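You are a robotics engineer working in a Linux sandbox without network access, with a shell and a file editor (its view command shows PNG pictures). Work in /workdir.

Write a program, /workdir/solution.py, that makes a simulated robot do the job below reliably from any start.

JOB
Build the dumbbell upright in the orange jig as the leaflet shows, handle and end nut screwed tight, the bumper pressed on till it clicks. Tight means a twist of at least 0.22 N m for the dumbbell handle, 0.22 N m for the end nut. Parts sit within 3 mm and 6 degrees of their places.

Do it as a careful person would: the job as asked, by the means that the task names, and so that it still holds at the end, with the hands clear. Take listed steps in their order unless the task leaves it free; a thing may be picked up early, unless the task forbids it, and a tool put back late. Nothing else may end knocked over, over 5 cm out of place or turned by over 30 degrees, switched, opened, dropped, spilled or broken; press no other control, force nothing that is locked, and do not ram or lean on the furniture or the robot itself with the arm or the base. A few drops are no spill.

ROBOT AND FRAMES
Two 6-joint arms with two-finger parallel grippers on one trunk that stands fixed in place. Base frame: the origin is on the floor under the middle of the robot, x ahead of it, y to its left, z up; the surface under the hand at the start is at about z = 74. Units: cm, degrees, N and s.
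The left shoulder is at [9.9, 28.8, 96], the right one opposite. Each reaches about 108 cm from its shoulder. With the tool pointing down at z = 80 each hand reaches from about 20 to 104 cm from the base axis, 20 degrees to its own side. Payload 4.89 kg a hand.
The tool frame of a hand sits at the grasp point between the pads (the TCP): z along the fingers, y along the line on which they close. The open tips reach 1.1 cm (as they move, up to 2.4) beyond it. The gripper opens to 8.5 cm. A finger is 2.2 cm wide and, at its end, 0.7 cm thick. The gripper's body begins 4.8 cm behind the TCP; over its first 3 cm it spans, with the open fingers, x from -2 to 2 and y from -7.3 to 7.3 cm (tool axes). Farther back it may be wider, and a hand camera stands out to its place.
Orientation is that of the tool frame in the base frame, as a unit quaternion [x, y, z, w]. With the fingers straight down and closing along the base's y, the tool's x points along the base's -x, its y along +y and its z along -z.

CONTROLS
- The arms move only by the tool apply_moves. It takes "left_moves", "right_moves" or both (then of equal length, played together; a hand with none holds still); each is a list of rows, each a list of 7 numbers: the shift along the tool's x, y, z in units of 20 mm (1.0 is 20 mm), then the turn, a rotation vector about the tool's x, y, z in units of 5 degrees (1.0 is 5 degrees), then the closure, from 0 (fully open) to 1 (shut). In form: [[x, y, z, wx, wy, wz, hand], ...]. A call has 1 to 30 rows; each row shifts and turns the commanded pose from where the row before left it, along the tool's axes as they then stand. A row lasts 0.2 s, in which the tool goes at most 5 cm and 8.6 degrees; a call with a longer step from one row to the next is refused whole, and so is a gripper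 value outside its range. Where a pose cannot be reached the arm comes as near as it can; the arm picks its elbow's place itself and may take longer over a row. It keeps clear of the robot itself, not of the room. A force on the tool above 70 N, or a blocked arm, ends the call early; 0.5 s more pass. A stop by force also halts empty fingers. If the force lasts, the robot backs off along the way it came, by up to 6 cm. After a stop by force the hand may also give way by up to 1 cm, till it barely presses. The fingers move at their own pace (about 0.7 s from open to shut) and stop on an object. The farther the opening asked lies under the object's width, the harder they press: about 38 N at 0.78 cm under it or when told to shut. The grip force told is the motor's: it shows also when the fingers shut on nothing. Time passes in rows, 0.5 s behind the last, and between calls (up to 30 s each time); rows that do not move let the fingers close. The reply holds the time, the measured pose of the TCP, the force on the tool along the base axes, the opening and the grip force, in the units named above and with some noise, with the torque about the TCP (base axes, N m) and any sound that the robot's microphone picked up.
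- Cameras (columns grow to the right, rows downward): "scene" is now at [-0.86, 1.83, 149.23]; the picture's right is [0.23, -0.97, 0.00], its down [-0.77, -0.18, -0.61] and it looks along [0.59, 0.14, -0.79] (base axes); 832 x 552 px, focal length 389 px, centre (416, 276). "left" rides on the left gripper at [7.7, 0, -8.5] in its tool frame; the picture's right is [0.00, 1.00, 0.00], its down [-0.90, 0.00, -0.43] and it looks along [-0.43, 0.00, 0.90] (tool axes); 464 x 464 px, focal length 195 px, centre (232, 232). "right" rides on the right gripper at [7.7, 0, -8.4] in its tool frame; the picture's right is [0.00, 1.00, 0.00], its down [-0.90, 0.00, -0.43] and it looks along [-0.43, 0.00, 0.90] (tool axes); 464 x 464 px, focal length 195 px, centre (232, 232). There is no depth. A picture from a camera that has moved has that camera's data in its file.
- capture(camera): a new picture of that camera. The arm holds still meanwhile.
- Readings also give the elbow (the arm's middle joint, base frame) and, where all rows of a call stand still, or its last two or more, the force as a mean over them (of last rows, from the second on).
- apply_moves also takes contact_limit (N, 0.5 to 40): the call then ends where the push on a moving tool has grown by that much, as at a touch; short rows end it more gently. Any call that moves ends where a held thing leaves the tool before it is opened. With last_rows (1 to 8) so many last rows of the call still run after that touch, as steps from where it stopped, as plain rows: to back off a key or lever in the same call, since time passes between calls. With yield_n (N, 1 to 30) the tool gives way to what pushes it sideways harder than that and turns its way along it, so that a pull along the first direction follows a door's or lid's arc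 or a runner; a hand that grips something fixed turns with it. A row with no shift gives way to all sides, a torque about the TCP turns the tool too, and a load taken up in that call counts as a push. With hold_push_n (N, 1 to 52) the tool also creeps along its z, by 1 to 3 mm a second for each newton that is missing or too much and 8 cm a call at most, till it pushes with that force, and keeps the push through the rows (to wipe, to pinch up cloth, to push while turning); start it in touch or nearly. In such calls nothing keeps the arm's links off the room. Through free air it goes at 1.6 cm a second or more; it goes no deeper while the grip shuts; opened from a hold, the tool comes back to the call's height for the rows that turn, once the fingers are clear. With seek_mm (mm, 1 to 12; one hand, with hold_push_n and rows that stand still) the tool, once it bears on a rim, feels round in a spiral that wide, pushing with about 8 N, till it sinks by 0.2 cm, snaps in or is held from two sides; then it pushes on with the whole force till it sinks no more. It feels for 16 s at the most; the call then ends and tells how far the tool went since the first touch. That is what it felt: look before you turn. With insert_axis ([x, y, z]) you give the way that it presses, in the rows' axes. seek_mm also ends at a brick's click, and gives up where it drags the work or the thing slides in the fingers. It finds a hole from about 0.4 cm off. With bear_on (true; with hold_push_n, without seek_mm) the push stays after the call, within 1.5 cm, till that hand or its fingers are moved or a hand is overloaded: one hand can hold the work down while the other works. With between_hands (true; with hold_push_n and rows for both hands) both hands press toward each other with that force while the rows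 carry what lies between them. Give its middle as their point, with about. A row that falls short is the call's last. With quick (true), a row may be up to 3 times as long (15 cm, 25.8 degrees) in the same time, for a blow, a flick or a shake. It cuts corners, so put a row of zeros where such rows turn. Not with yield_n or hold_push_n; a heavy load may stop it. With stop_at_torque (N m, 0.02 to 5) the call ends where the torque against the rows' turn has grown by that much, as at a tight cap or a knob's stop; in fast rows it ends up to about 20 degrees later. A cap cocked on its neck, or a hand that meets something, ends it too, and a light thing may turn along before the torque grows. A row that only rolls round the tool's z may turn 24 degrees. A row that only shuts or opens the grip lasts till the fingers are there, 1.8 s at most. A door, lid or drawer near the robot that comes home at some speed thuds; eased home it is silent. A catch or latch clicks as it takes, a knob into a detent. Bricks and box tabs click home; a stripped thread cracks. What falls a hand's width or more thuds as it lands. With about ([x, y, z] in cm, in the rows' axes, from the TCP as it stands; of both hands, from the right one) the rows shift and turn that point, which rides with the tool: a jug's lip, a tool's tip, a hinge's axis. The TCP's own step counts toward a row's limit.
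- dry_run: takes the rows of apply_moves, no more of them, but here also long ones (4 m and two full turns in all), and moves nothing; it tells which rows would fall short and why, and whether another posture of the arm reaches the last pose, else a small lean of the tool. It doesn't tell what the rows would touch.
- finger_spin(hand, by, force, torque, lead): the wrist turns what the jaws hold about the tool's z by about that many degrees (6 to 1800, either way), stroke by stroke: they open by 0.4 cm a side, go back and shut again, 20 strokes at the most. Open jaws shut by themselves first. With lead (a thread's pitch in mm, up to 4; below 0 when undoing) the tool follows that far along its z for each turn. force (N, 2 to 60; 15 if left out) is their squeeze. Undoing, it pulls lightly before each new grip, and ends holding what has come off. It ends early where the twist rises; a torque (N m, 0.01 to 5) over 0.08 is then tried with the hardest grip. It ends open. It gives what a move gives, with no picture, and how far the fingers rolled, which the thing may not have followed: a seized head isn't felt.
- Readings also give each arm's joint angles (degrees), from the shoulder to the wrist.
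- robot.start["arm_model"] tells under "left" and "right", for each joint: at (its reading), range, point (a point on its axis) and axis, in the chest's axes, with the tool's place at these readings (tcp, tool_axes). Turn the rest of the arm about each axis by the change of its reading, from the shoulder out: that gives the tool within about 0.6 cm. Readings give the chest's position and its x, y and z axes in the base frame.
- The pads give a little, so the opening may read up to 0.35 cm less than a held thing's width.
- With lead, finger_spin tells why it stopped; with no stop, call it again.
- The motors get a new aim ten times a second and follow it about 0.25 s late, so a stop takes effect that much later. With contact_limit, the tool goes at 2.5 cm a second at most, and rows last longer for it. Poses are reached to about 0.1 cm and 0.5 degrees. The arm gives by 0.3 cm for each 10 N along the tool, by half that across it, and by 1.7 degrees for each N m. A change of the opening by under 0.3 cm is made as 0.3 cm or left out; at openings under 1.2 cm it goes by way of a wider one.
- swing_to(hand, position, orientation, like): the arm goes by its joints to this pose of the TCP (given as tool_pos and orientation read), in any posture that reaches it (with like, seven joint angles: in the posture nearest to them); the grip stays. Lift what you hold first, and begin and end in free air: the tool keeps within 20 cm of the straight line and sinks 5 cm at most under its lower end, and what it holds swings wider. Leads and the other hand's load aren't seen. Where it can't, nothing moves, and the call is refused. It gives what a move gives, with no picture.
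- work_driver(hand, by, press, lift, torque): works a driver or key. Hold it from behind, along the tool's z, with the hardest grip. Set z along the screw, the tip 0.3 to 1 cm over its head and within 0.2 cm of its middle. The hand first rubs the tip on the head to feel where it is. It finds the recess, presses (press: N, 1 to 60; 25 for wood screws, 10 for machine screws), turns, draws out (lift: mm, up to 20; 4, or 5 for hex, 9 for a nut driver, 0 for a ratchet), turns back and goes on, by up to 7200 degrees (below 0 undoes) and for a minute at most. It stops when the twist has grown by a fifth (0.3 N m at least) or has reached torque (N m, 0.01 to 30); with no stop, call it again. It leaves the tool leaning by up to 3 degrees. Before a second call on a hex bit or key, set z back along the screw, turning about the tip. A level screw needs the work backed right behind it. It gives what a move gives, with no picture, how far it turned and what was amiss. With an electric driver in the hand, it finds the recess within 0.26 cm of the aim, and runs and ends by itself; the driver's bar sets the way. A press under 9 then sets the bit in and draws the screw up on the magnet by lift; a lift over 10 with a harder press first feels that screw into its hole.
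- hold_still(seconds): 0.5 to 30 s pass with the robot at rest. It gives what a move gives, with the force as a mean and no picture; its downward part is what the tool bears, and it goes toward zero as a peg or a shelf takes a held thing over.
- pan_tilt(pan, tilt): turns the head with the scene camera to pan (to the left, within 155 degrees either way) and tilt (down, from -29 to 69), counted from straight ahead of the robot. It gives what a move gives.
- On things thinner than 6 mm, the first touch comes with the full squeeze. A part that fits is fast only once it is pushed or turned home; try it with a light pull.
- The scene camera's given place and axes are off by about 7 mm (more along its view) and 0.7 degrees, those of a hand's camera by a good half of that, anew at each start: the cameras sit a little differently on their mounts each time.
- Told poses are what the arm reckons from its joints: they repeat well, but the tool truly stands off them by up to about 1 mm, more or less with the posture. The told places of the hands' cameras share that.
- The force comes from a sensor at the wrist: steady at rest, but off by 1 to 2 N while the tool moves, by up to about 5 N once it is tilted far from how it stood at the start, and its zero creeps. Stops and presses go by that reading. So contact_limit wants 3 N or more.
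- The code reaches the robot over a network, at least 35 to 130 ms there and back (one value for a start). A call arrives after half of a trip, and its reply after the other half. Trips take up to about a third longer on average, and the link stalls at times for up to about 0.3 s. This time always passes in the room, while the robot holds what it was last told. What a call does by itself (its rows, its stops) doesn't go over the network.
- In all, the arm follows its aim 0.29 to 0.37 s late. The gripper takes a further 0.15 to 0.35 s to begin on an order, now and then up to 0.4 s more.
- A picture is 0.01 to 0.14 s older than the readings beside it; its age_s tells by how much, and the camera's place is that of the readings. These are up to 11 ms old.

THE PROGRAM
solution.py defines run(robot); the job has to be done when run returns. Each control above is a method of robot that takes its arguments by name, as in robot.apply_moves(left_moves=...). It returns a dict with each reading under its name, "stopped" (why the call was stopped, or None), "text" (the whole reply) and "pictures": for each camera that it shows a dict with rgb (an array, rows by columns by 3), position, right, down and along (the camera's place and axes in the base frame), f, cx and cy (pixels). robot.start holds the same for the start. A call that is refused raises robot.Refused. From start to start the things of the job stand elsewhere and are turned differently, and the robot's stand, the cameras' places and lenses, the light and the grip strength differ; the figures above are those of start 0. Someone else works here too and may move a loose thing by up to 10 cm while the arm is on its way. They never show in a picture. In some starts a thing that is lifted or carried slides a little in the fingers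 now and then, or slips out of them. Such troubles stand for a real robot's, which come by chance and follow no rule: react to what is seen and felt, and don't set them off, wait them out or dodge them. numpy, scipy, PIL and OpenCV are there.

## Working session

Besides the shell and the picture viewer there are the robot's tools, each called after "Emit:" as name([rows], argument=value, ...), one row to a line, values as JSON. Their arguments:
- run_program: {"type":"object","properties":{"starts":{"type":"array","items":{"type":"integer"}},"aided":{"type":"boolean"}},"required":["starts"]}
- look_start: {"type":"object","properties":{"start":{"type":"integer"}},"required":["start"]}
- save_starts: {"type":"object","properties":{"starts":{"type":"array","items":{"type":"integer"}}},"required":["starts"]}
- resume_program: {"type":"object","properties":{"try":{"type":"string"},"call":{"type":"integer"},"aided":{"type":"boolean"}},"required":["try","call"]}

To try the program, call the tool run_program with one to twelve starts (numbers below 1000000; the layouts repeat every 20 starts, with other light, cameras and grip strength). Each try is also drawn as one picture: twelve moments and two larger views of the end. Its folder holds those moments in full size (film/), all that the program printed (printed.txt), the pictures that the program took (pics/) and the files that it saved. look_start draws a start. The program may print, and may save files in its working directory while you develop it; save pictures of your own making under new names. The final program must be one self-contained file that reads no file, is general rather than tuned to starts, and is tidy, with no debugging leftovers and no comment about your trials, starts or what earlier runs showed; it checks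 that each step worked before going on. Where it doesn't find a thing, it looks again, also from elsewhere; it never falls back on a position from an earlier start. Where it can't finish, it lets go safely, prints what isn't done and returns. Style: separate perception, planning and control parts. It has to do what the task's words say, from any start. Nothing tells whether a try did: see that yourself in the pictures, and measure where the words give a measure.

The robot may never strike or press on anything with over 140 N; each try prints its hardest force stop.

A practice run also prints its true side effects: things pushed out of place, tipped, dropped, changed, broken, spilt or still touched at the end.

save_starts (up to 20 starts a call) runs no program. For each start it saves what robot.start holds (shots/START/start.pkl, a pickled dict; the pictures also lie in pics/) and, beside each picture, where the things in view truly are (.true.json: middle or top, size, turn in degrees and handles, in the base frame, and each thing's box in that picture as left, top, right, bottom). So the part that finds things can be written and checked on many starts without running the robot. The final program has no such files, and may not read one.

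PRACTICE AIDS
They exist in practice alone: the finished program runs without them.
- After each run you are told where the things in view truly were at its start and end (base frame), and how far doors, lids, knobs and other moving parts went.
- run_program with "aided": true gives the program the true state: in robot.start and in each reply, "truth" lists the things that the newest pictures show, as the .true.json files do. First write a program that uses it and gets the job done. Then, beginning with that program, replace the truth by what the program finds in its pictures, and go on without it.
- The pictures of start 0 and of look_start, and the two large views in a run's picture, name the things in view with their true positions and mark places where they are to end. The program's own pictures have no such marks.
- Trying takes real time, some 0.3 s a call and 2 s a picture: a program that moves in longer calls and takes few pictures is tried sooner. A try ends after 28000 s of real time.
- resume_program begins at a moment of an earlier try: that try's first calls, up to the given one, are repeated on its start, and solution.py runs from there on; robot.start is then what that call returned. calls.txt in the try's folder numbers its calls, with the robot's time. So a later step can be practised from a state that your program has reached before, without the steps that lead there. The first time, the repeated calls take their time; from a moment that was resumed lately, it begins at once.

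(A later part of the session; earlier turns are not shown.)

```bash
    liked = heading + (np.clip(roll, 60, 140) if part.kind in ('handle', 'nut') else np.clip(roll, -40, 40))
    return yaws[np.argsort(np.abs(yaws - liked))]


def direct_grasp(world, part, step, sides, built=None, without=None):
    """The best upright grasp on a part by an arm that can also fit it as number `step`, or None."""
    grasps = [best_grasp(world, side, part, built=built, without=without)
              for side in sides if station(world, side, step) is not None]
    return min(filter(None, grasps), key=lambda grasp: grasp.cost, default=None)


def easy_later(world, part, sides, without=None):
    """Whether a part can be taken with room to spare once the handle stands in the jig."""
    step = len(LEAFLET_ORDER) - 1 - LEAFLET_ORDER[::-1].index(part.kind)
    grasp = direct_grasp(world, part, step, sides, built=step, without=without)
    return grasp is not None and grasp.gap > 0.3


def stand_up_grasp(world, handle, sides, without=None):
    grasps = [best_grasp(world, side, handle, (HANDLE_TILT,), without=without) for side in sides]
    return min((grasp for grasp in grasps if grasp and grasp.gap > 0.3), key=lambda grasp: grasp.cost, default=None)


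def free_spots(world, part, start, room, avoid):
    """Places on the table with about this much free room round them, the better first."""
    grid = table_grid(world, 2.5, 9.0)
    things = np.array([c for other in world.parts if other is not part for c in outline(other)]
                      + world.tower() + [(*xy, 3.0, TABLE) for xy in avoid])
    free = (length(grid[:, None] - things[:, :2]) - things[:, 2]).min(1)
    leaflet = Space(world, 'left').leaflet_gap(lifted(grid, TABLE))
    to_jig = length(grid - world.jig)
    cost = (0.15 * length(grid - start) + 0.2 * np.abs(to_jig - 20) + 3.0 * np.maximum(room - free, 0)
            + 0.8 * np.maximum(20 - leaflet, 0) + 0.8 * np.maximum(20 - world.inside_table(grid), 0))
    usable = (free > 0.6 * room) & (leaflet > 7) & (to_jig > 12)
    return grid[usable][np.argsort(cost[usable])]


def set_down_pose(world, side, part, moved, pose, opening):
    """How the arm that grips `part` at `pose` sets it down as `moved`, or None."""
    heading, space = heading_at(side, moved.at), Space(world, side, part)
    if part.lying and moved.lying:
        poses = [grasp_pose(moved, heading + wrap(pose[3] + moved.yaw - part.yaw - heading), pose[4])]
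    elif part.lying:
        poses = [backed([*moved.at, TABLE + HANDLE_BALANCE, heading + turn, -HANDLE_TILT], HANDLE_DEPTH)
                 for turn in (0, 25, -25, 50, -50)]
    else:
        roll = np.clip(posture(side, pose).roll[0], -90, 90)
        poses = [grasp_pose(moved, heading + roll + turn, pose[4]) for turn in (0, 30, -30, 60, -60)]
    poses = np.array(poses)
    gap = np.minimum(space.approach_clearance(poses, opening), space.clearance(poses, opening, load_spheres(part, pose)))
    good = np.flatnonzero((gap > 1.0) & (space.overhang(poses) < 1))
    return poses[good[0]] if len(good) else None


def plan_move(world, grasp, suits, stand=False, avoid=()):
    """Where and how to set a gripped part down so that suits(moved part) holds: (moved part, pose) or None."""
    part = grasp.part
    room = 10.0 if part.kind == 'handle' else SHAPES[part.kind].radius + 4.5
    for xy in free_spots(world, part, part.at, room, avoid)[:150]:
        lying = part.lying and not stand
        for yaw in heading_at(grasp.side, xy) + np.array([60, -60, 90, -90, 20, -20] if lying else [0]):
            moved = Part(part.kind, xy, yaw, lying)
            pose = set_down_pose(world, grasp.side, part, moved, grasp.pose, grasp.opening)
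            if pose is None:
                continue
            moved.yaw = part.yaw + pose[3] - grasp.pose[3]
            if suits(moved):
                return moved, pose
    return None


def calibration_poses(world, side):
    """Poses from which this arm's camera sees the jig from many sides."""
    space, heading, poses = Space(world, side), heading_at(side, world.jig), []
    for turn, pitch, distance in ((-120, 0, 15), (-70, 0, 10), (-40, 20, 14), (0, 0, 13), (20, -25, 14),
                                  (60, 20, 12), (70, 0, 17), (120, 0, 11)):
        options = np.array([backed([*world.jig, TABLE + JIG_HEIGHT, heading + turn + more, pitch - lean], distance + up)
                            for lean in (0, 20, 35) for more in (0, 20, -20) for up in (0, 4)])
        good = np.flatnonzero(space.clearance(options, FULL_OPENING) > 2.5)
        if len(good):
            poses.append(options[good[0]])
    return poses


E
cat > src/30_control.py <<'E'
# ======================================================================================
# Control
# ======================================================================================

SQUEEZE = 0.9           # how far under a part's width the fingers are told to go


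@dataclass
class Hold:
    """A part in the fingers, with the grasp that took it and its spheres in the tool frame."""
    grasp: Grasp
    width: float
    load: np.ndarray


class Arm:
    """One arm with its gripper and camera.  Keeps track of the pose that it was last told."""

    def __init__(self, robot, side):
        self.robot, self.side = robot, side
        self.mount = np.zeros(6)        # the correction of the camera's mount
        self.offset = np.zeros(3)       # from the arm's own reckoning to the world's
        self.hold = None
        self.told_opening = FULL_OPENING
        self.read(robot.start)
        self.take_pose_as_told()

    def read(self, reply):
        side = self.side
        self.position = np.array(reply[side + '_tool_pos'], float) + self.offset
        self.axes = Rotation.from_quat(reply[side + '_orientation']).as_matrix()
        self.force = np.array(reply.get(side + '_mean force', reply[side + '_force']), float)
        self.torque = np.array(reply[side + '_ft_torque'], float)
        self.opening = reply[side + '_opening']
        self.stopped = reply.get('stopped')
        self.heard = ' '.join(line for line in reply.get('text', '').lower().split('\n') if line.startswith('heard'))

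    def take_pose_as_told(self):
        self.told_position, self.told_axes = self.position.copy(), self.axes.copy()
        yaw = bearing(self.axes[:2, 1]) - 90
        pitch = np.degrees(np.arctan2(self.axes[2, 0], -self.axes[2, 2]))
        self.pose = np.array([*self.position, yaw, pitch])
        heading = posture(self.side, self.pose).heading[0]
        self.pose[3] = heading + wrap(yaw - heading)

    def calibrate(self, mount, shift):
        self.mount, self.offset = mount, self.offset + shift
        self.position = self.position + shift
        self.take_pose_as_told()

    def row(self, shift=(0, 0, 0), turn=(0, 0, 0)):
        closure = np.clip(1 - self.told_opening / FULL_OPENING, 0, 1)
        return [float(v) for v in (*np.divide(shift, 2.0), *np.divide(turn, 5.0), closure)]

    def play(self, rows, **options):
        """Runs rows, in as many calls as they need.  True if nothing stopped them."""
        for first in range(0, len(rows), 30):
            try:
                self.read(self.robot.apply_moves(**{self.side + '_moves': rows[first:first + 30]}, **options))
            except self.robot.Refused as refusal:
                self.take_pose_as_told()
                raise Trouble(f'a move was refused: {refusal}') from refusal
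            if self.stopped:
                self.take_pose_as_told()
                return False
        return True

    def rows_to(self, goal, step, turn):
        start = np.array([*self.told_position, *self.pose[3:]])
        count = max(1, int(np.ceil(max(length(goal[:3] - start[:3]) / step, length(goal[3:] - start[3:]) / turn))))
        rows = []
        for pose in between(start, goal, count + 1)[1:]:
            axes = tool_axes(pose)
            rows.append(self.row((pose[:3] - self.told_position) @ self.told_axes,
                                 Rotation.from_matrix(self.told_axes.T @ axes).as_rotvec(degrees=True)))
            self.told_position, self.told_axes = pose[:3], axes
        self.pose = goal.copy()
        return rows

    def move(self, goal, step=4.5, turn=7.0, settle=0, **options):
        """Goes straight to a pose.  True if it got there, False if the call was stopped on the way."""
        rows = self.rows_to(np.array(goal, float), step, turn)
        if not self.play(rows + [self.row()] * settle, **options):
            return False
        miss = self.position - self.told_position
        twist = Rotation.from_matrix(self.told_axes.T @ self.axes).as_rotvec()
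        if length(miss) > 0.6 or length(twist) > 0.05:
            self.take_pose_as_told()
        elif settle:
            self.told_position = self.told_position + miss / 2
            self.told_axes = self.told_axes @ Rotation.from_rotvec(twist / 2).as_matrix()
        if length(miss) > 2.0:
            raise Trouble(f'the {self.side} arm fell short')
        return True

    def go(self, goal, **options):
        """A move through free air."""
        arrived = self.move(goal, **options)
        self.check_hold()
        if not arrived:
            raise Trouble(f'the {self.side} arm was stopped: {self.stopped}')

    def go_exactly(self, goal):
        for _ in range(3):
            self.go(goal, step=2.5, settle=1)
            if length(self.position[:2] - goal[:2]) < 0.05:
                return

    def touch(self, goal, limit=5.0):
        """Goes gently toward a pose.  True if something was touched on the way."""
        arrived = self.move(goal, step=0.45, contact_limit=limit)
        self.check_hold()
        return not arrived

    def at_height(self, z):
        return np.array([*self.pose[:2], z, *self.pose[3:]])

    def set_opening(self, opening):
        self.told_opening = float(np.clip(opening, 0, FULL_OPENING))
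        self.play([self.row()])

    def grip(self, width):
        """Shuts on something of this width.  True if it is there."""
        self.set_opening(width - SQUEEZE if width > 2 else 0.0)
        return self.holds(width)

    def holds(self, width):
        return -0.4 < self.opening - width < 0.3

    def check_hold(self):
        if self.hold and (not self.holds(self.hold.width) or 'left the tool' in (self.stopped or '')):
            kind, self.hold = self.hold.grasp.part.kind, None
            raise Trouble(f'the {kind} part slipped out of the fingers')

    def release(self, opening):
        self.hold = None
        self.set_opening(opening)

    def roll(self, degrees, rate, **options):
        """Turns about the tool's axis, clockwise seen from above, at this many degrees a row."""
        count = int(np.ceil(abs(degrees) / rate))
        done = self.play([self.row(turn=(0, 0, degrees / count))] * count, **options)
        self.told_axes = self.told_axes @ Rotation.from_rotvec([0, 0, degrees * done], degrees=True).as_matrix()
        self.pose[3] -= degrees * done
        return done

    def picture(self):
        return self.robot.capture(camera=self.side)['pictures'][self.side]


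E
cat > src/40_job.py <<'E'
# ======================================================================================
# The job
# ======================================================================================

TIGHT = 0.42            # N m as read; well above what the job asks
ROLL_RANGE = 150.0
MOST_TRIES = 12         # for any one of the leaflet's steps


class Job:
    def __init__(self, robot):
        self.robot, self.world = robot, World()
        self.arms = {side: Arm(robot, side) for side in SIDES}
        self.sides = []                         # the arms whose cameras are calibrated
        self.scene_offset = np.zeros(3)
        self.surveyed = False                   # nothing has been touched since the last survey

    # ---- getting about ----

    def travel(self, arm, goal, opening=None):
        for other in self.arms.values():
            if other is not arm:
                self.park(other)
        self.follow_route(arm, goal, opening)

    def follow_route(self, arm, goal, opening=None):
        width = arm.opening if opening is None else max(opening, arm.opening)
        route = Space(self.world, arm.side).route(arm.pose, goal, width, arm.hold and arm.hold.load)
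        for pose in route:
            if opening is not None:
                arm.told_opening = opening
            arm.go(pose, step=3.5 if arm.hold else 4.5, settle=int(pose is route[-1]))

    def park(self, arm):
        if length(arm.pose[:3] - park_pose(arm.side)[:3]) > 3:
            self.follow_route(arm, park_pose(arm.side))

    # ---- looking ----

    def scene_view(self):
        view = View(self.robot.capture(camera='scene')['pictures']['scene'], np.zeros(6), self.scene_offset)
        for arm in self.arms.values():
            view.hide_spheres(*arm_cover(arm.side, arm.pose, arm.opening))
        view.read_colours(lifted(level_grid((40, -25), (85, 35), 1.0), TABLE))
        return view

    def hand_view(self, arm, table_only=True):
        """A picture of the hand's camera; with table_only, the leaflet and the jig are left out of it."""
        world, view = self.world, View(arm.picture(), arm.mount, arm.offset)
        view.hide_spheres(*arm_cover(arm.side, arm.pose, arm.opening))
        past_the_hand = view.seen.copy()
        view.hide_leaflet(world.leaflet)
        view.hide_cylinders(world.tower(), 0.1)
        grid = table_grid(world, 1.5, 3.0)
        view.read_colours(lifted(grid[length(grid - view.position[:2]) < 40], TABLE))
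        if not table_only:
            view.seen = past_the_hand
        return view

    def find_work_place(self):
        """Finds the table, the leaflet and the jig, if need be with the head turned."""
        world, (pan, tilt) = self.world, self.robot.start['head pan, tilt']
        for arm in self.arms.values():
            arm.go(arm.at_height(max(arm.pose[2], CLEAR_HEIGHT + 3)))
            arm.go(park_pose(arm.side))
        for turn in (None, (pan + 15, tilt - 5), (pan - 15, tilt - 5), (0, 45)):
            if turn:
                self.robot.pan_tilt(pan=turn[0], tilt=turn[1])
            view = self.scene_view()
            world.table = find_table(view)
            world.leaflet = find_leaflet(view, table_grid(world, 1.0, 5.0))
            if world.leaflet is not None:
                view.hide_leaflet(world.leaflet)
                world.jig = find_jig(view, table_grid(world, 0.5, 3.0))
                if world.jig is not None:
                    return self.take_stock(view)
        raise Trouble('the jig or the leaflet was not found')

    def take_stock(self, view):
        """Lists the loose parts anew; those that are hidden from the scene camera are taken to lie as before."""
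        world = self.world
        view.hide_leaflet(world.leaflet)
        view.hide_cylinders(world.tower(), 0.4)
        found = find_parts(view, table_grid(world, 0.5, 3.0), world, 0.35)
        for part in world.parts:
            same = [other for other in found if other.kind == part.kind]
            hidden = view.sample(view.seen, circle(2.0, TABLE + 1) + [*part.at, 0]).mean() < 0.8
            if hidden and len(same) < world.wanted(part.kind) and all(length(o.at - part.at) > 3 for o in same):
                found.append(part)
        world.parts = found
        self.surveyed = True

    def survey(self):
        for arm in self.arms.values():
            self.park(arm)
        self.take_stock(self.scene_view())

    def calibrate(self):
        """Calibrates each hand's camera on the empty jig, and with that finds the jig exactly."""
        world = self.world
        for side in sorted(SIDES, key=lambda side: -SIDES[side] * world.jig[1]):
            arm, views = self.arms[side], []
            try:
                for pose in calibration_poses(world, side):
                    self.travel(arm, pose)
                    views.append(self.hand_view(arm, table_only=False))
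                mount, jig, quality = calibrate(views, world.jig)
            except Trouble as trouble:
                print(f'the {side} camera is not calibrated: {trouble}')
                continue
            if quality < 0.6:
                continue
            if not self.sides:
                shift = jig[:2] - world.jig
                for xy in [world.jig, world.table, world.leaflet[:2], self.scene_offset[:2]]:
                    xy += shift
                for part in world.parts:
                    part.at = part.at + shift
                world.jig_yaw = find_tabs(views, world.jig, jig[3])
            arm.calibrate(mount, lifted(world.jig, TABLE) - jig[:3])
            self.sides.append(side)
        if not self.sides:
            raise Trouble('no hand camera could be calibrated')

    def known(self, kind):
        return [part for part in self.world.parts if part.kind == kind]

    def search(self, kind):
        """Looks for a missing part: with the scene camera, then with the hands' cameras all over the table."""
        world = self.world
        if not self.surveyed:
            self.survey()
        for side, pose in search_poses(world, self.sides):
            if len(self.known(kind)) >= world.wanted(kind):
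                return
            self.travel(self.arms[side], pose, FULL_OPENING)
            view = self.hand_view(self.arms[side])
            grid = table_grid(world, 0.5, 2.0)
            for part in find_parts(view, grid[length(grid - view.position[:2]) < 30], world, 0.45):
                if part.kind == kind and all(length(part.at - other.at) > 3 for other in world.parts):
                    world.parts.append(part)
        if not self.known(kind):
            raise Trouble(f'no {kind} part was found')

    # ---- taking and setting down ----

    def take(self, grasp, choose):
        """Looks at a part from close by, and takes it with the grasp that choose() then gives."""
        world, part = self.world, grasp.part
        for _ in range(3):
            arm, look = self.arms[grasp.side], backed(grasp.pose, LOOK_DISTANCE)
            self.travel(arm, look, grasp.opening)
            view = self.hand_view(arm)
            if part not in follow_parts(view, world):
                self.surveyed = False
                raise Trouble(f'the {part.kind} part is not where it was')
            if part.kind in PLAIN_KINDS:
                self.check_kind(view, part)
            grasp = choose()
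            if grasp is None:
                raise Trouble(f'there is no room to grip the {part.kind} part')
            if grasp.side == arm.side and length(backed(grasp.pose, LOOK_DISTANCE)[:3] - look[:3]) < 2.5:
                break
        else:
            raise Trouble(f'the {part.kind} part does not hold still')
        self.surveyed = False
        if abs(grasp.pose[3] - look[3]) > 15 or abs(grasp.pose[4] - look[4]) > 5:
            self.travel(arm, backed(grasp.pose, LOOK_DISTANCE), grasp.opening)
        arm.told_opening = grasp.opening
        above = backed(grasp.pose, 7.0 if part.kind == 'handle' else 4.5)
        arm.go(above, step=2.5, settle=1)
        if arm.touch(grasp.pose, limit=6.0) and length(arm.position - grasp.pose[:3]) > 0.3:
            raise Trouble(f'the fingers met something above the {part.kind} part')
        grasp = grasp._replace(pose=np.array([*arm.position, *grasp.pose[3:]]))
        if not arm.grip(grip_width(part)):
            arm.set_opening(grasp.opening)
            raise Trouble(f'the fingers did not close on the {part.kind} part')
        world.parts.remove(part)
        arm.hold = Hold(grasp, grip_width(part), load_spheres(part, grasp.pose))
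        arm.go(raised(arm.pose, CARRY_LIFT), step=1.6)
        return arm

    def check_kind(self, view, part):
        """Swaps the names of two grey parts if the close view shows that they were mixed up."""
        evidence = plain_evidence(view, part.at)
        kind = max((kind for kind in PLAIN_KINDS if self.world.wanted(kind)), key=evidence.get)
        if evidence[kind] > evidence[part.kind] + 0.25:
            for other in self.known(kind):
                other.kind = part.kind
            mistaken, part.kind = part.kind, kind
            self.surveyed = True
            raise Trouble(f'what was taken for the {mistaken} is the {kind}')

    def set_down(self, arm, suits=lambda moved: True, stand=False):
        """Sets the held part down on a free place that suits."""
        world, grasp, avoid = self.world, arm.hold.grasp, []
        if stand:
            arm.go(arm.at_height(TABLE + HANDLE_BALANCE + CARRY_LIFT + 1), step=2.0)
        for _ in range(4):
            plan = plan_move(world, grasp, suits, stand, avoid) or plan_move(world, grasp, lambda _: True, stand, avoid)
            if plan is None:
                break
            moved, pose = plan
            self.travel(arm, raised(pose, CARRY_LIFT))
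            arm.go(raised(pose, 2.0), step=1.5)
            arm.touch(raised(pose, -0.3), limit=4.0)
            if arm.position[2] < pose[2] + 0.8:
                arm.release(6.0 if moved.kind == 'handle' else grasp.opening)
                world.parts.append(moved)
                arm.go(backed(arm.pose, LOOK_DISTANCE), step=2.5)
                return
            avoid.append(moved.at)
            arm.go(raised(pose, CARRY_LIFT), step=1.5)
        raise Trouble(f'there is no free place for the {grasp.part.kind} part')

    def relay(self, part, suits):
        """Moves a part, with any grasp of either arm, to a free place that suits."""
        world = self.world

        def choose():
            for pitches in [(0.0,)] + ([] if part.kind in ('head', 'handle') else [(-30.0, -15.0, 15.0, 30.0)]):
                grasps = filter(None, (best_grasp(world, side, part, pitches) for side in self.sides))
                for grasp in sorted(grasps, key=lambda grasp: grasp.cost):
                    if plan_move(world, grasp, suits):
                        return grasp
            return None
        grasp = choose()
        if grasp:
            self.set_down(self.take(grasp, choose), suits)
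        return grasp is not None

    def make_room(self, part):
        """Moves away a neighbour of a part that can't be gripped."""
        for other in sorted(self.world.parts, key=lambda other: length(other.at - part.at))[1:4]:
            if length(other.at - part.at) < 16 and self.relay(other, lambda moved: length(moved.at - part.at) > 14):
                return
        raise Trouble(f'the {part.kind} part is out of reach')

    def stage_one(self):
        """Moves one part that would be hard to reach past the upright handle.  False if there is none to move."""
        world = self.world
        for part in world.parts:
            if part.kind != 'handle' and not is_covered(world, part) and not easy_later(world, part, self.sides):
                if self.relay(part, lambda moved: easy_later(world, moved, self.sides, without=part)):
                    return True
        return False

    def stand_handle(self, handle):
        world = self.world

        def can_be_fitted(moved):
            return direct_grasp(world, moved, HANDLE_STEP, self.sides, without=handle) is not None

        def choose():
            grasp = stand_up_grasp(world, handle, self.sides)
            return grasp if grasp and plan_move(world, grasp, lambda _: True, stand=True) else None
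        grasp = choose()
        if grasp:
            self.set_down(self.take(grasp, choose), can_be_fitted, stand=True)
        elif not self.relay(handle, lambda moved: stand_up_grasp(world, moved, self.sides, without=handle)):
            self.make_room(handle)

    # ---- fitting ----

    def aim(self, arm, step):
        """Looks at the held part and at the stack.  Returns the pose at which the part would sit in its place."""
        world, grasp, kind = self.world, arm.hold.grasp, LEAFLET_ORDER[step]
        over = station(world, arm.side, step, station_yaws(world, arm.side, grasp.part, grasp.pose))
        if over is None:
            raise Trouble('the jig is out of reach')
        self.travel(arm, beside(over))
        view = self.hand_view(arm, table_only=False)
        under = (lifted(grasp.part.at, TABLE) - grasp.pose[:3]) @ tool_axes(grasp.pose) * [1, 0, 1]
        yaw = arm.pose[3] + (grasp.part.yaw - grasp.pose[3] if kind == 'head' else 0.0)
        expected = np.array([*(arm.position + arm.axes @ under), yaw, 0, 0, 0])
        held = measure(view, kind, expected, IN_HAND, (8, 5, 3, 2, 1.5))
        self.log('held', kind, ((held.state[:3] - expected[:3]) @ arm.axes), held.state[3:] - expected[3:], held.quality)
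        if held.quality > 0.5 and length(held.state[:2] - expected[:2]) > 0.15 and kind != 'handle':
            under = (held.state[:3] - arm.position) @ arm.axes
        if kind == 'head' and held.quality > 0.5:
            over[3] += wrap(world.jig_yaw - held.state[3] + arm.pose[3] - over[3], 60)
        target = world.jig
        if step > 1:
            stack = measure(view, LEAFLET_ORDER[step - 1], [*world.jig, seat_height(step - 1), world.nut_yaw, 0, 0, 0], ON_TABLE)
            self.log('stack', stack.state[:2] - world.jig, stack.state[6], stack.quality)
            if stack.quality > 0.45 and length(stack.state[:2] - world.jig) < 0.6:
                target = stack.state[:2]
        return np.array([*(lifted(target, seat_height(step)) - tool_axes(over) @ under), *over[3:]])

    def bring(self, arm, step):
        """Lowers the held part onto its stud, or into the jig.  Returns how far above its seat it stands."""
        kind, entry = LEAFLET_ORDER[step], stud_tip(step) - seat_height(step)
        seat = self.aim(arm, step)
        for nudge in ((0, 0), (0.2, 0), (-0.2, 0), (0, 0.2), (0, -0.2)):
            pose = seat + np.array([*(tool_axes(seat)[:2, :2] @ nudge), 0, 0, 0])
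            arm.go_exactly(raised(pose, entry + 1.0))
            arm.touch(raised(pose, -0.3))
            height = arm.position[2] - seat[2]
            self.log('touch', kind, nudge, height, entry, arm.force, arm.position[:2] - pose[:2])
            if kind in DISCS and 0.3 < height < entry - 0.6:
                arm.touch(arm.at_height(seat[2] - 0.3), limit=10.0)
                height = arm.position[2] - seat[2]
                self.log('again', height, arm.force)
            if height < entry - ENTRY_DEPTH.get(kind, 0.6):
                self.world.set_on = True
                return height
            arm.go(arm.at_height(seat[2] + entry + 1.0), step=1.0)
        raise Trouble(f'the {kind} part does not go on')

    def let_go(self, arm, width):
        """Opens the fingers and draws them up clear of the stack."""
        arm.release(max(width + 1.4, 3.0))
        top = max(cylinder[3] for cylinder in self.world.tower())
        arm.go(arm.at_height(max(arm.pose[2], top + tip_reach(arm.opening) + 2.0)), step=2.0)

    def regrip(self, arm, width, drop=0.0):
        """Opens, turns back as far as the wrist goes by whole flats, and grips again."""
        arm.release(width + 1.5)
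        arm.take_pose_as_told()
        back = 60 * np.floor((ROLL_RANGE + 10 - posture(arm.side, arm.pose).roll[0]) / 60)
        if back > 0:
            arm.roll(-back, 20.0)
        arm.go_exactly(np.array([*self.axis, arm.pose[2] - drop, arm.pose[3], 0.0]))
        if not arm.grip(width):
            raise Trouble('the fingers did not close on the threaded part')

    def tighten(self, arm):
        """Turns on by small steps.  True once the twist is that of a tight thread."""
        for _ in range(16):
            twist = arm.torque[2] - self.free_torque
            self.log('twist', twist, arm.position[2])
            if twist > TIGHT:
                return True
            if posture(arm.side, arm.pose).roll[0] < -ROLL_RANGE - 8:
                break
            arm.roll(float(np.clip((TIGHT + 0.05 - twist) * 20, 2, 6)), 2.0)
        return False

    def screw(self, arm, step, height):
        """Screws the gripped handle or nut down, stroke by stroke, till it is tight."""
        kind, width = LEAFLET_ORDER[step], arm.hold.width
        self.axis, seated = arm.position[:2].copy(), arm.position[2] - height
        self.free_torque, arm.hold = arm.torque[2], None
        for stroke in range(14):
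            room = posture(arm.side, arm.pose).roll[0] + ROLL_RANGE
            stiff = not arm.roll(room, 7.0, hold_push_n=4.0, stop_at_torque=0.1)
            height = arm.position[2] - seated
            self.log('stroke', kind, room, stiff, height, arm.torque[2] - self.free_torque, arm.force, arm.stopped)
            by_stud = kind == 'handle' and width < 2
            if stiff and not by_stud and self.tighten(arm):
                self.world.nut_yaw = arm.pose[3]
                self.let_go(arm, width)
                if height > 0.3:
                    raise Trouble(f'the {kind} is tight but not down')
                return
            drop = 0.0
            if by_stud and (stiff or stroke >= 1):
                width, drop = 2 * COLLAR[2], COLLAR_GRIP_DROP
            self.regrip(arm, width, drop)
            seated -= drop
            self.free_torque = arm.torque[2]
        raise Trouble(f'the {kind} does not get tight')

    def press(self, arm, height):
        """Presses the gripped bumper home."""
        seated = arm.position[2] - height
        for force in (15, 30, 45):
            arm.play([arm.row()] * 10, hold_push_n=force)
            self.log('press', force, arm.position[2] - seated, arm.force, arm.heard, arm.opening)
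            if 'click' in arm.heard:
                break
        arm.take_pose_as_told()
        self.let_go(arm, SHAPES['bumper'].width)

    def fit(self, part, step):
        world = self.world

        def choose():
            return direct_grasp(world, part, step, self.sides)
        arm = self.take(choose(), choose)
        height = self.bring(arm, step)
        if part.kind in ('handle', 'nut'):
            self.screw(arm, step, height)
        elif part.kind == 'bumper':
            self.press(arm, height)
        else:
            self.let_go(arm, grip_width(part))
            if height > 0.35:
                raise Trouble(f'the {part.kind} part is not seated')
        world.built, world.set_on = step + 1, False

    def choose_part(self, kind):
        """Of two like discs, the lower stack gets the one that would be the harder to take later."""
        world = self.world
        return min(self.known(kind), key=lambda part: (is_covered(world, part), easy_later(world, part, self.sides),
                                                       -length(part.at - world.jig)))

    def advance(self):
        """Does the next thing toward the leaflet's next step."""
        world = self.world
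        step, kind = world.built, LEAFLET_ORDER[world.built]
        if not self.known(kind):
            self.search(kind)
        part = self.choose_part(kind) if kind in DISCS else self.known(kind)[0]
        if kind == 'handle' and self.stage_one():
            return
        if part.lying:
            self.stand_handle(part)
        elif direct_grasp(world, part, step, self.sides):
            self.fit(part, step)
        elif not self.relay(part, lambda moved: direct_grasp(world, moved, step, self.sides, without=part)):
            self.make_room(part)

    def recover(self):
        """Brings the hands into free air, empty, and looks at everything again."""
        for arm in self.arms.values():
            if arm.hold:
                self.set_down(arm)
            elif arm.pose[2] < CLEAR_HEIGHT + 3 and Space(self.world, arm.side).clearance(arm.pose, arm.opening)[0] < 1.2:
                arm.go(backed(arm.pose, 7.0), step=2.0)
        if not self.surveyed:
            self.survey()

    def build(self):
        self.find_work_place()
        self.calibrate()
        tries, step = 0, 0
        while self.world.built < len(LEAFLET_ORDER) and tries < MOST_TRIES:
            try:
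                self.advance()
            except Trouble as trouble:
                print(f'step {step + 1}: {trouble}')
                self.recover()
            tries, step = (tries + 1) * (self.world.built == step), self.world.built

    def log(self, *_):
        pass


ENTRY_DEPTH = {'handle': 0.3, 'nut': 0.2, 'bumper': -0.5}
COLLAR_GRIP_DROP = 1.25


def run(robot):
    job = Job(robot)
    try:
        job.build()
        for arm in job.arms.values():
            job.park(arm)
    except Trouble as trouble:
        print(f'stopped: {trouble}')
    left = LEAFLET_ORDER[job.world.built:]
    print('not fitted: ' + ', '.join(left) if left else 'the dumbbell is built')
E
cat >> src/21_choices.py <<'E'
def search_poses(world, sides):
    """Arms and poses from which their cameras see the table, beginning round the jig."""
    places = sorted(table_grid(world, 18.0, 10.0), key=lambda xy: length(xy - world.jig))
    for xy in places:
        for side in sorted(sides, key=lambda side: -SIDES[side] * xy[1]):
            pose = np.array([*xy, CLEAR_HEIGHT, heading_at(side, xy), 0.0])
            if Space(world, side).clearance(pose, FULL_OPENING)[0] > 1.5:
                yield side, pose
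                break


E
python - <<'E'
import sys; sys.path.insert(0,'/workdir/dev')
from ed import *
sub('00_model.py',"TABLE = 74.0\n","TABLE = 74.0\nFULL_OPENING = 8.5\n")
sub('40_job.py',"""        for pose in route:
            if opening is not None:
                arm.told_opening = opening
            arm.go(pose, step=3.5 if arm.hold else 4.5, settle=int(pose is route[-1]))""","""        if opening is not None:
            arm.told_opening = opening
        for leg, pose in enumerate(route, 1):
            arm.go(pose, step=3.5 if arm.hold else 4.5, settle=int(leg == len(route)))""")
E
cat > dev/debug.py <<'E'


# ---- debug hooks ----
import pickle as _pk, time as _time, copy as _copy
np.set_printoptions(suppress=True,precision=2,linewidth=250)
_L=open('log.txt','w'); _S={'n':0,'clock':0,'truth':None,'job':None,'calls':0}
def _fmt(x): return f'{x:.2f}' if isinstance(x,(float,np.floating)) else str(x)
def _log(*a): _L.write(f"{_S['clock']:6.1f} c{_S['calls']} "+' '.join(map(_fmt,a))+'\n'); _L.flush()
Job.log=lambda self,*a:_log(*a)
_print=print
def print(*a): _log('PRINT',*a); _print(*a)
_read=Arm.read
def _r(self,reply):
    _read(self,reply); _S['clock']=reply.get('clock',0); _S['calls']+=1
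    if self.heard or (self.stopped and 'touch' not in self.stopped and 'contact' not in self.stopped): _log('  !',self.side,self.stopped,self.heard,self.position)
Arm.read=_r
def _wrap(name):
    f=getattr(Job,name)
    def g(self,*a,**k):
        _S['job']=self; d=[(x.part.kind,x.part.at,x.side,x.pose,round(x.opening,1),round(x.gap,2)) if isinstance(x,Grasp) else (x.kind,x.at) if isinstance(x,Part) else x.side if isinstance(x,Arm) else x for x in a if not callable(x) and not isinstance(x,View)]
        _log(name,*[_fmt(y) for x in d for y in (x if isinstance(x,tuple) else [x])]); r=f(self,*a,**k)
        if name in('take_stock',): _log('  parts',' '.join(f"{p.kind[:3]}{p.at.round(1)}{p.score:.2f}" for p in self.world.parts))
        if name=='calibrate': _log('  cal',self.world.jig,self.world.jig_yaw,[(x.mount,x.offset) for x in self.arms.values()])
        if name=='take': _log('  took',r.hold.grasp.part.at,r.hold.grasp.part.score,r.hold.grasp.pose,r.hold.grasp.gap,r.opening)
        if name=='set_down': _log('  put',self.world.parts[-1].at)
        return r
    setattr(Job,name,g)
for _n in ('take','set_down','take_stock','calibrate','search','recover','make_room','stand_handle'): _wrap(_n)
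_vi=View.__init__
def _v(self,picture,mount,offset):
    _vi(self,picture,mount,offset); j=_S['job']; _S['n']+=1; _S['calls']+=1
    if j: _pk.dump(dict(P=picture,mount=mount,offset=offset,world=j.world.__dict__|{'parts':[p.__dict__ for p in j.world.parts]},arms={s:(a.pose,a.opening,a.position,a.axes) for s,a in j.arms.items()},clock=_S['clock']),open(f"v{_S['n']:03d}.pkl",'wb')); _log('  view',_S['n'])
View.__init__=_v
E
python build.py dev/debug.py; python -c "import ast;ast.parse(open('solution.py').read())"; python -m pyflakes solution.py 2>&1 | head
```

```text
python3.13: No module named pyflakes
```

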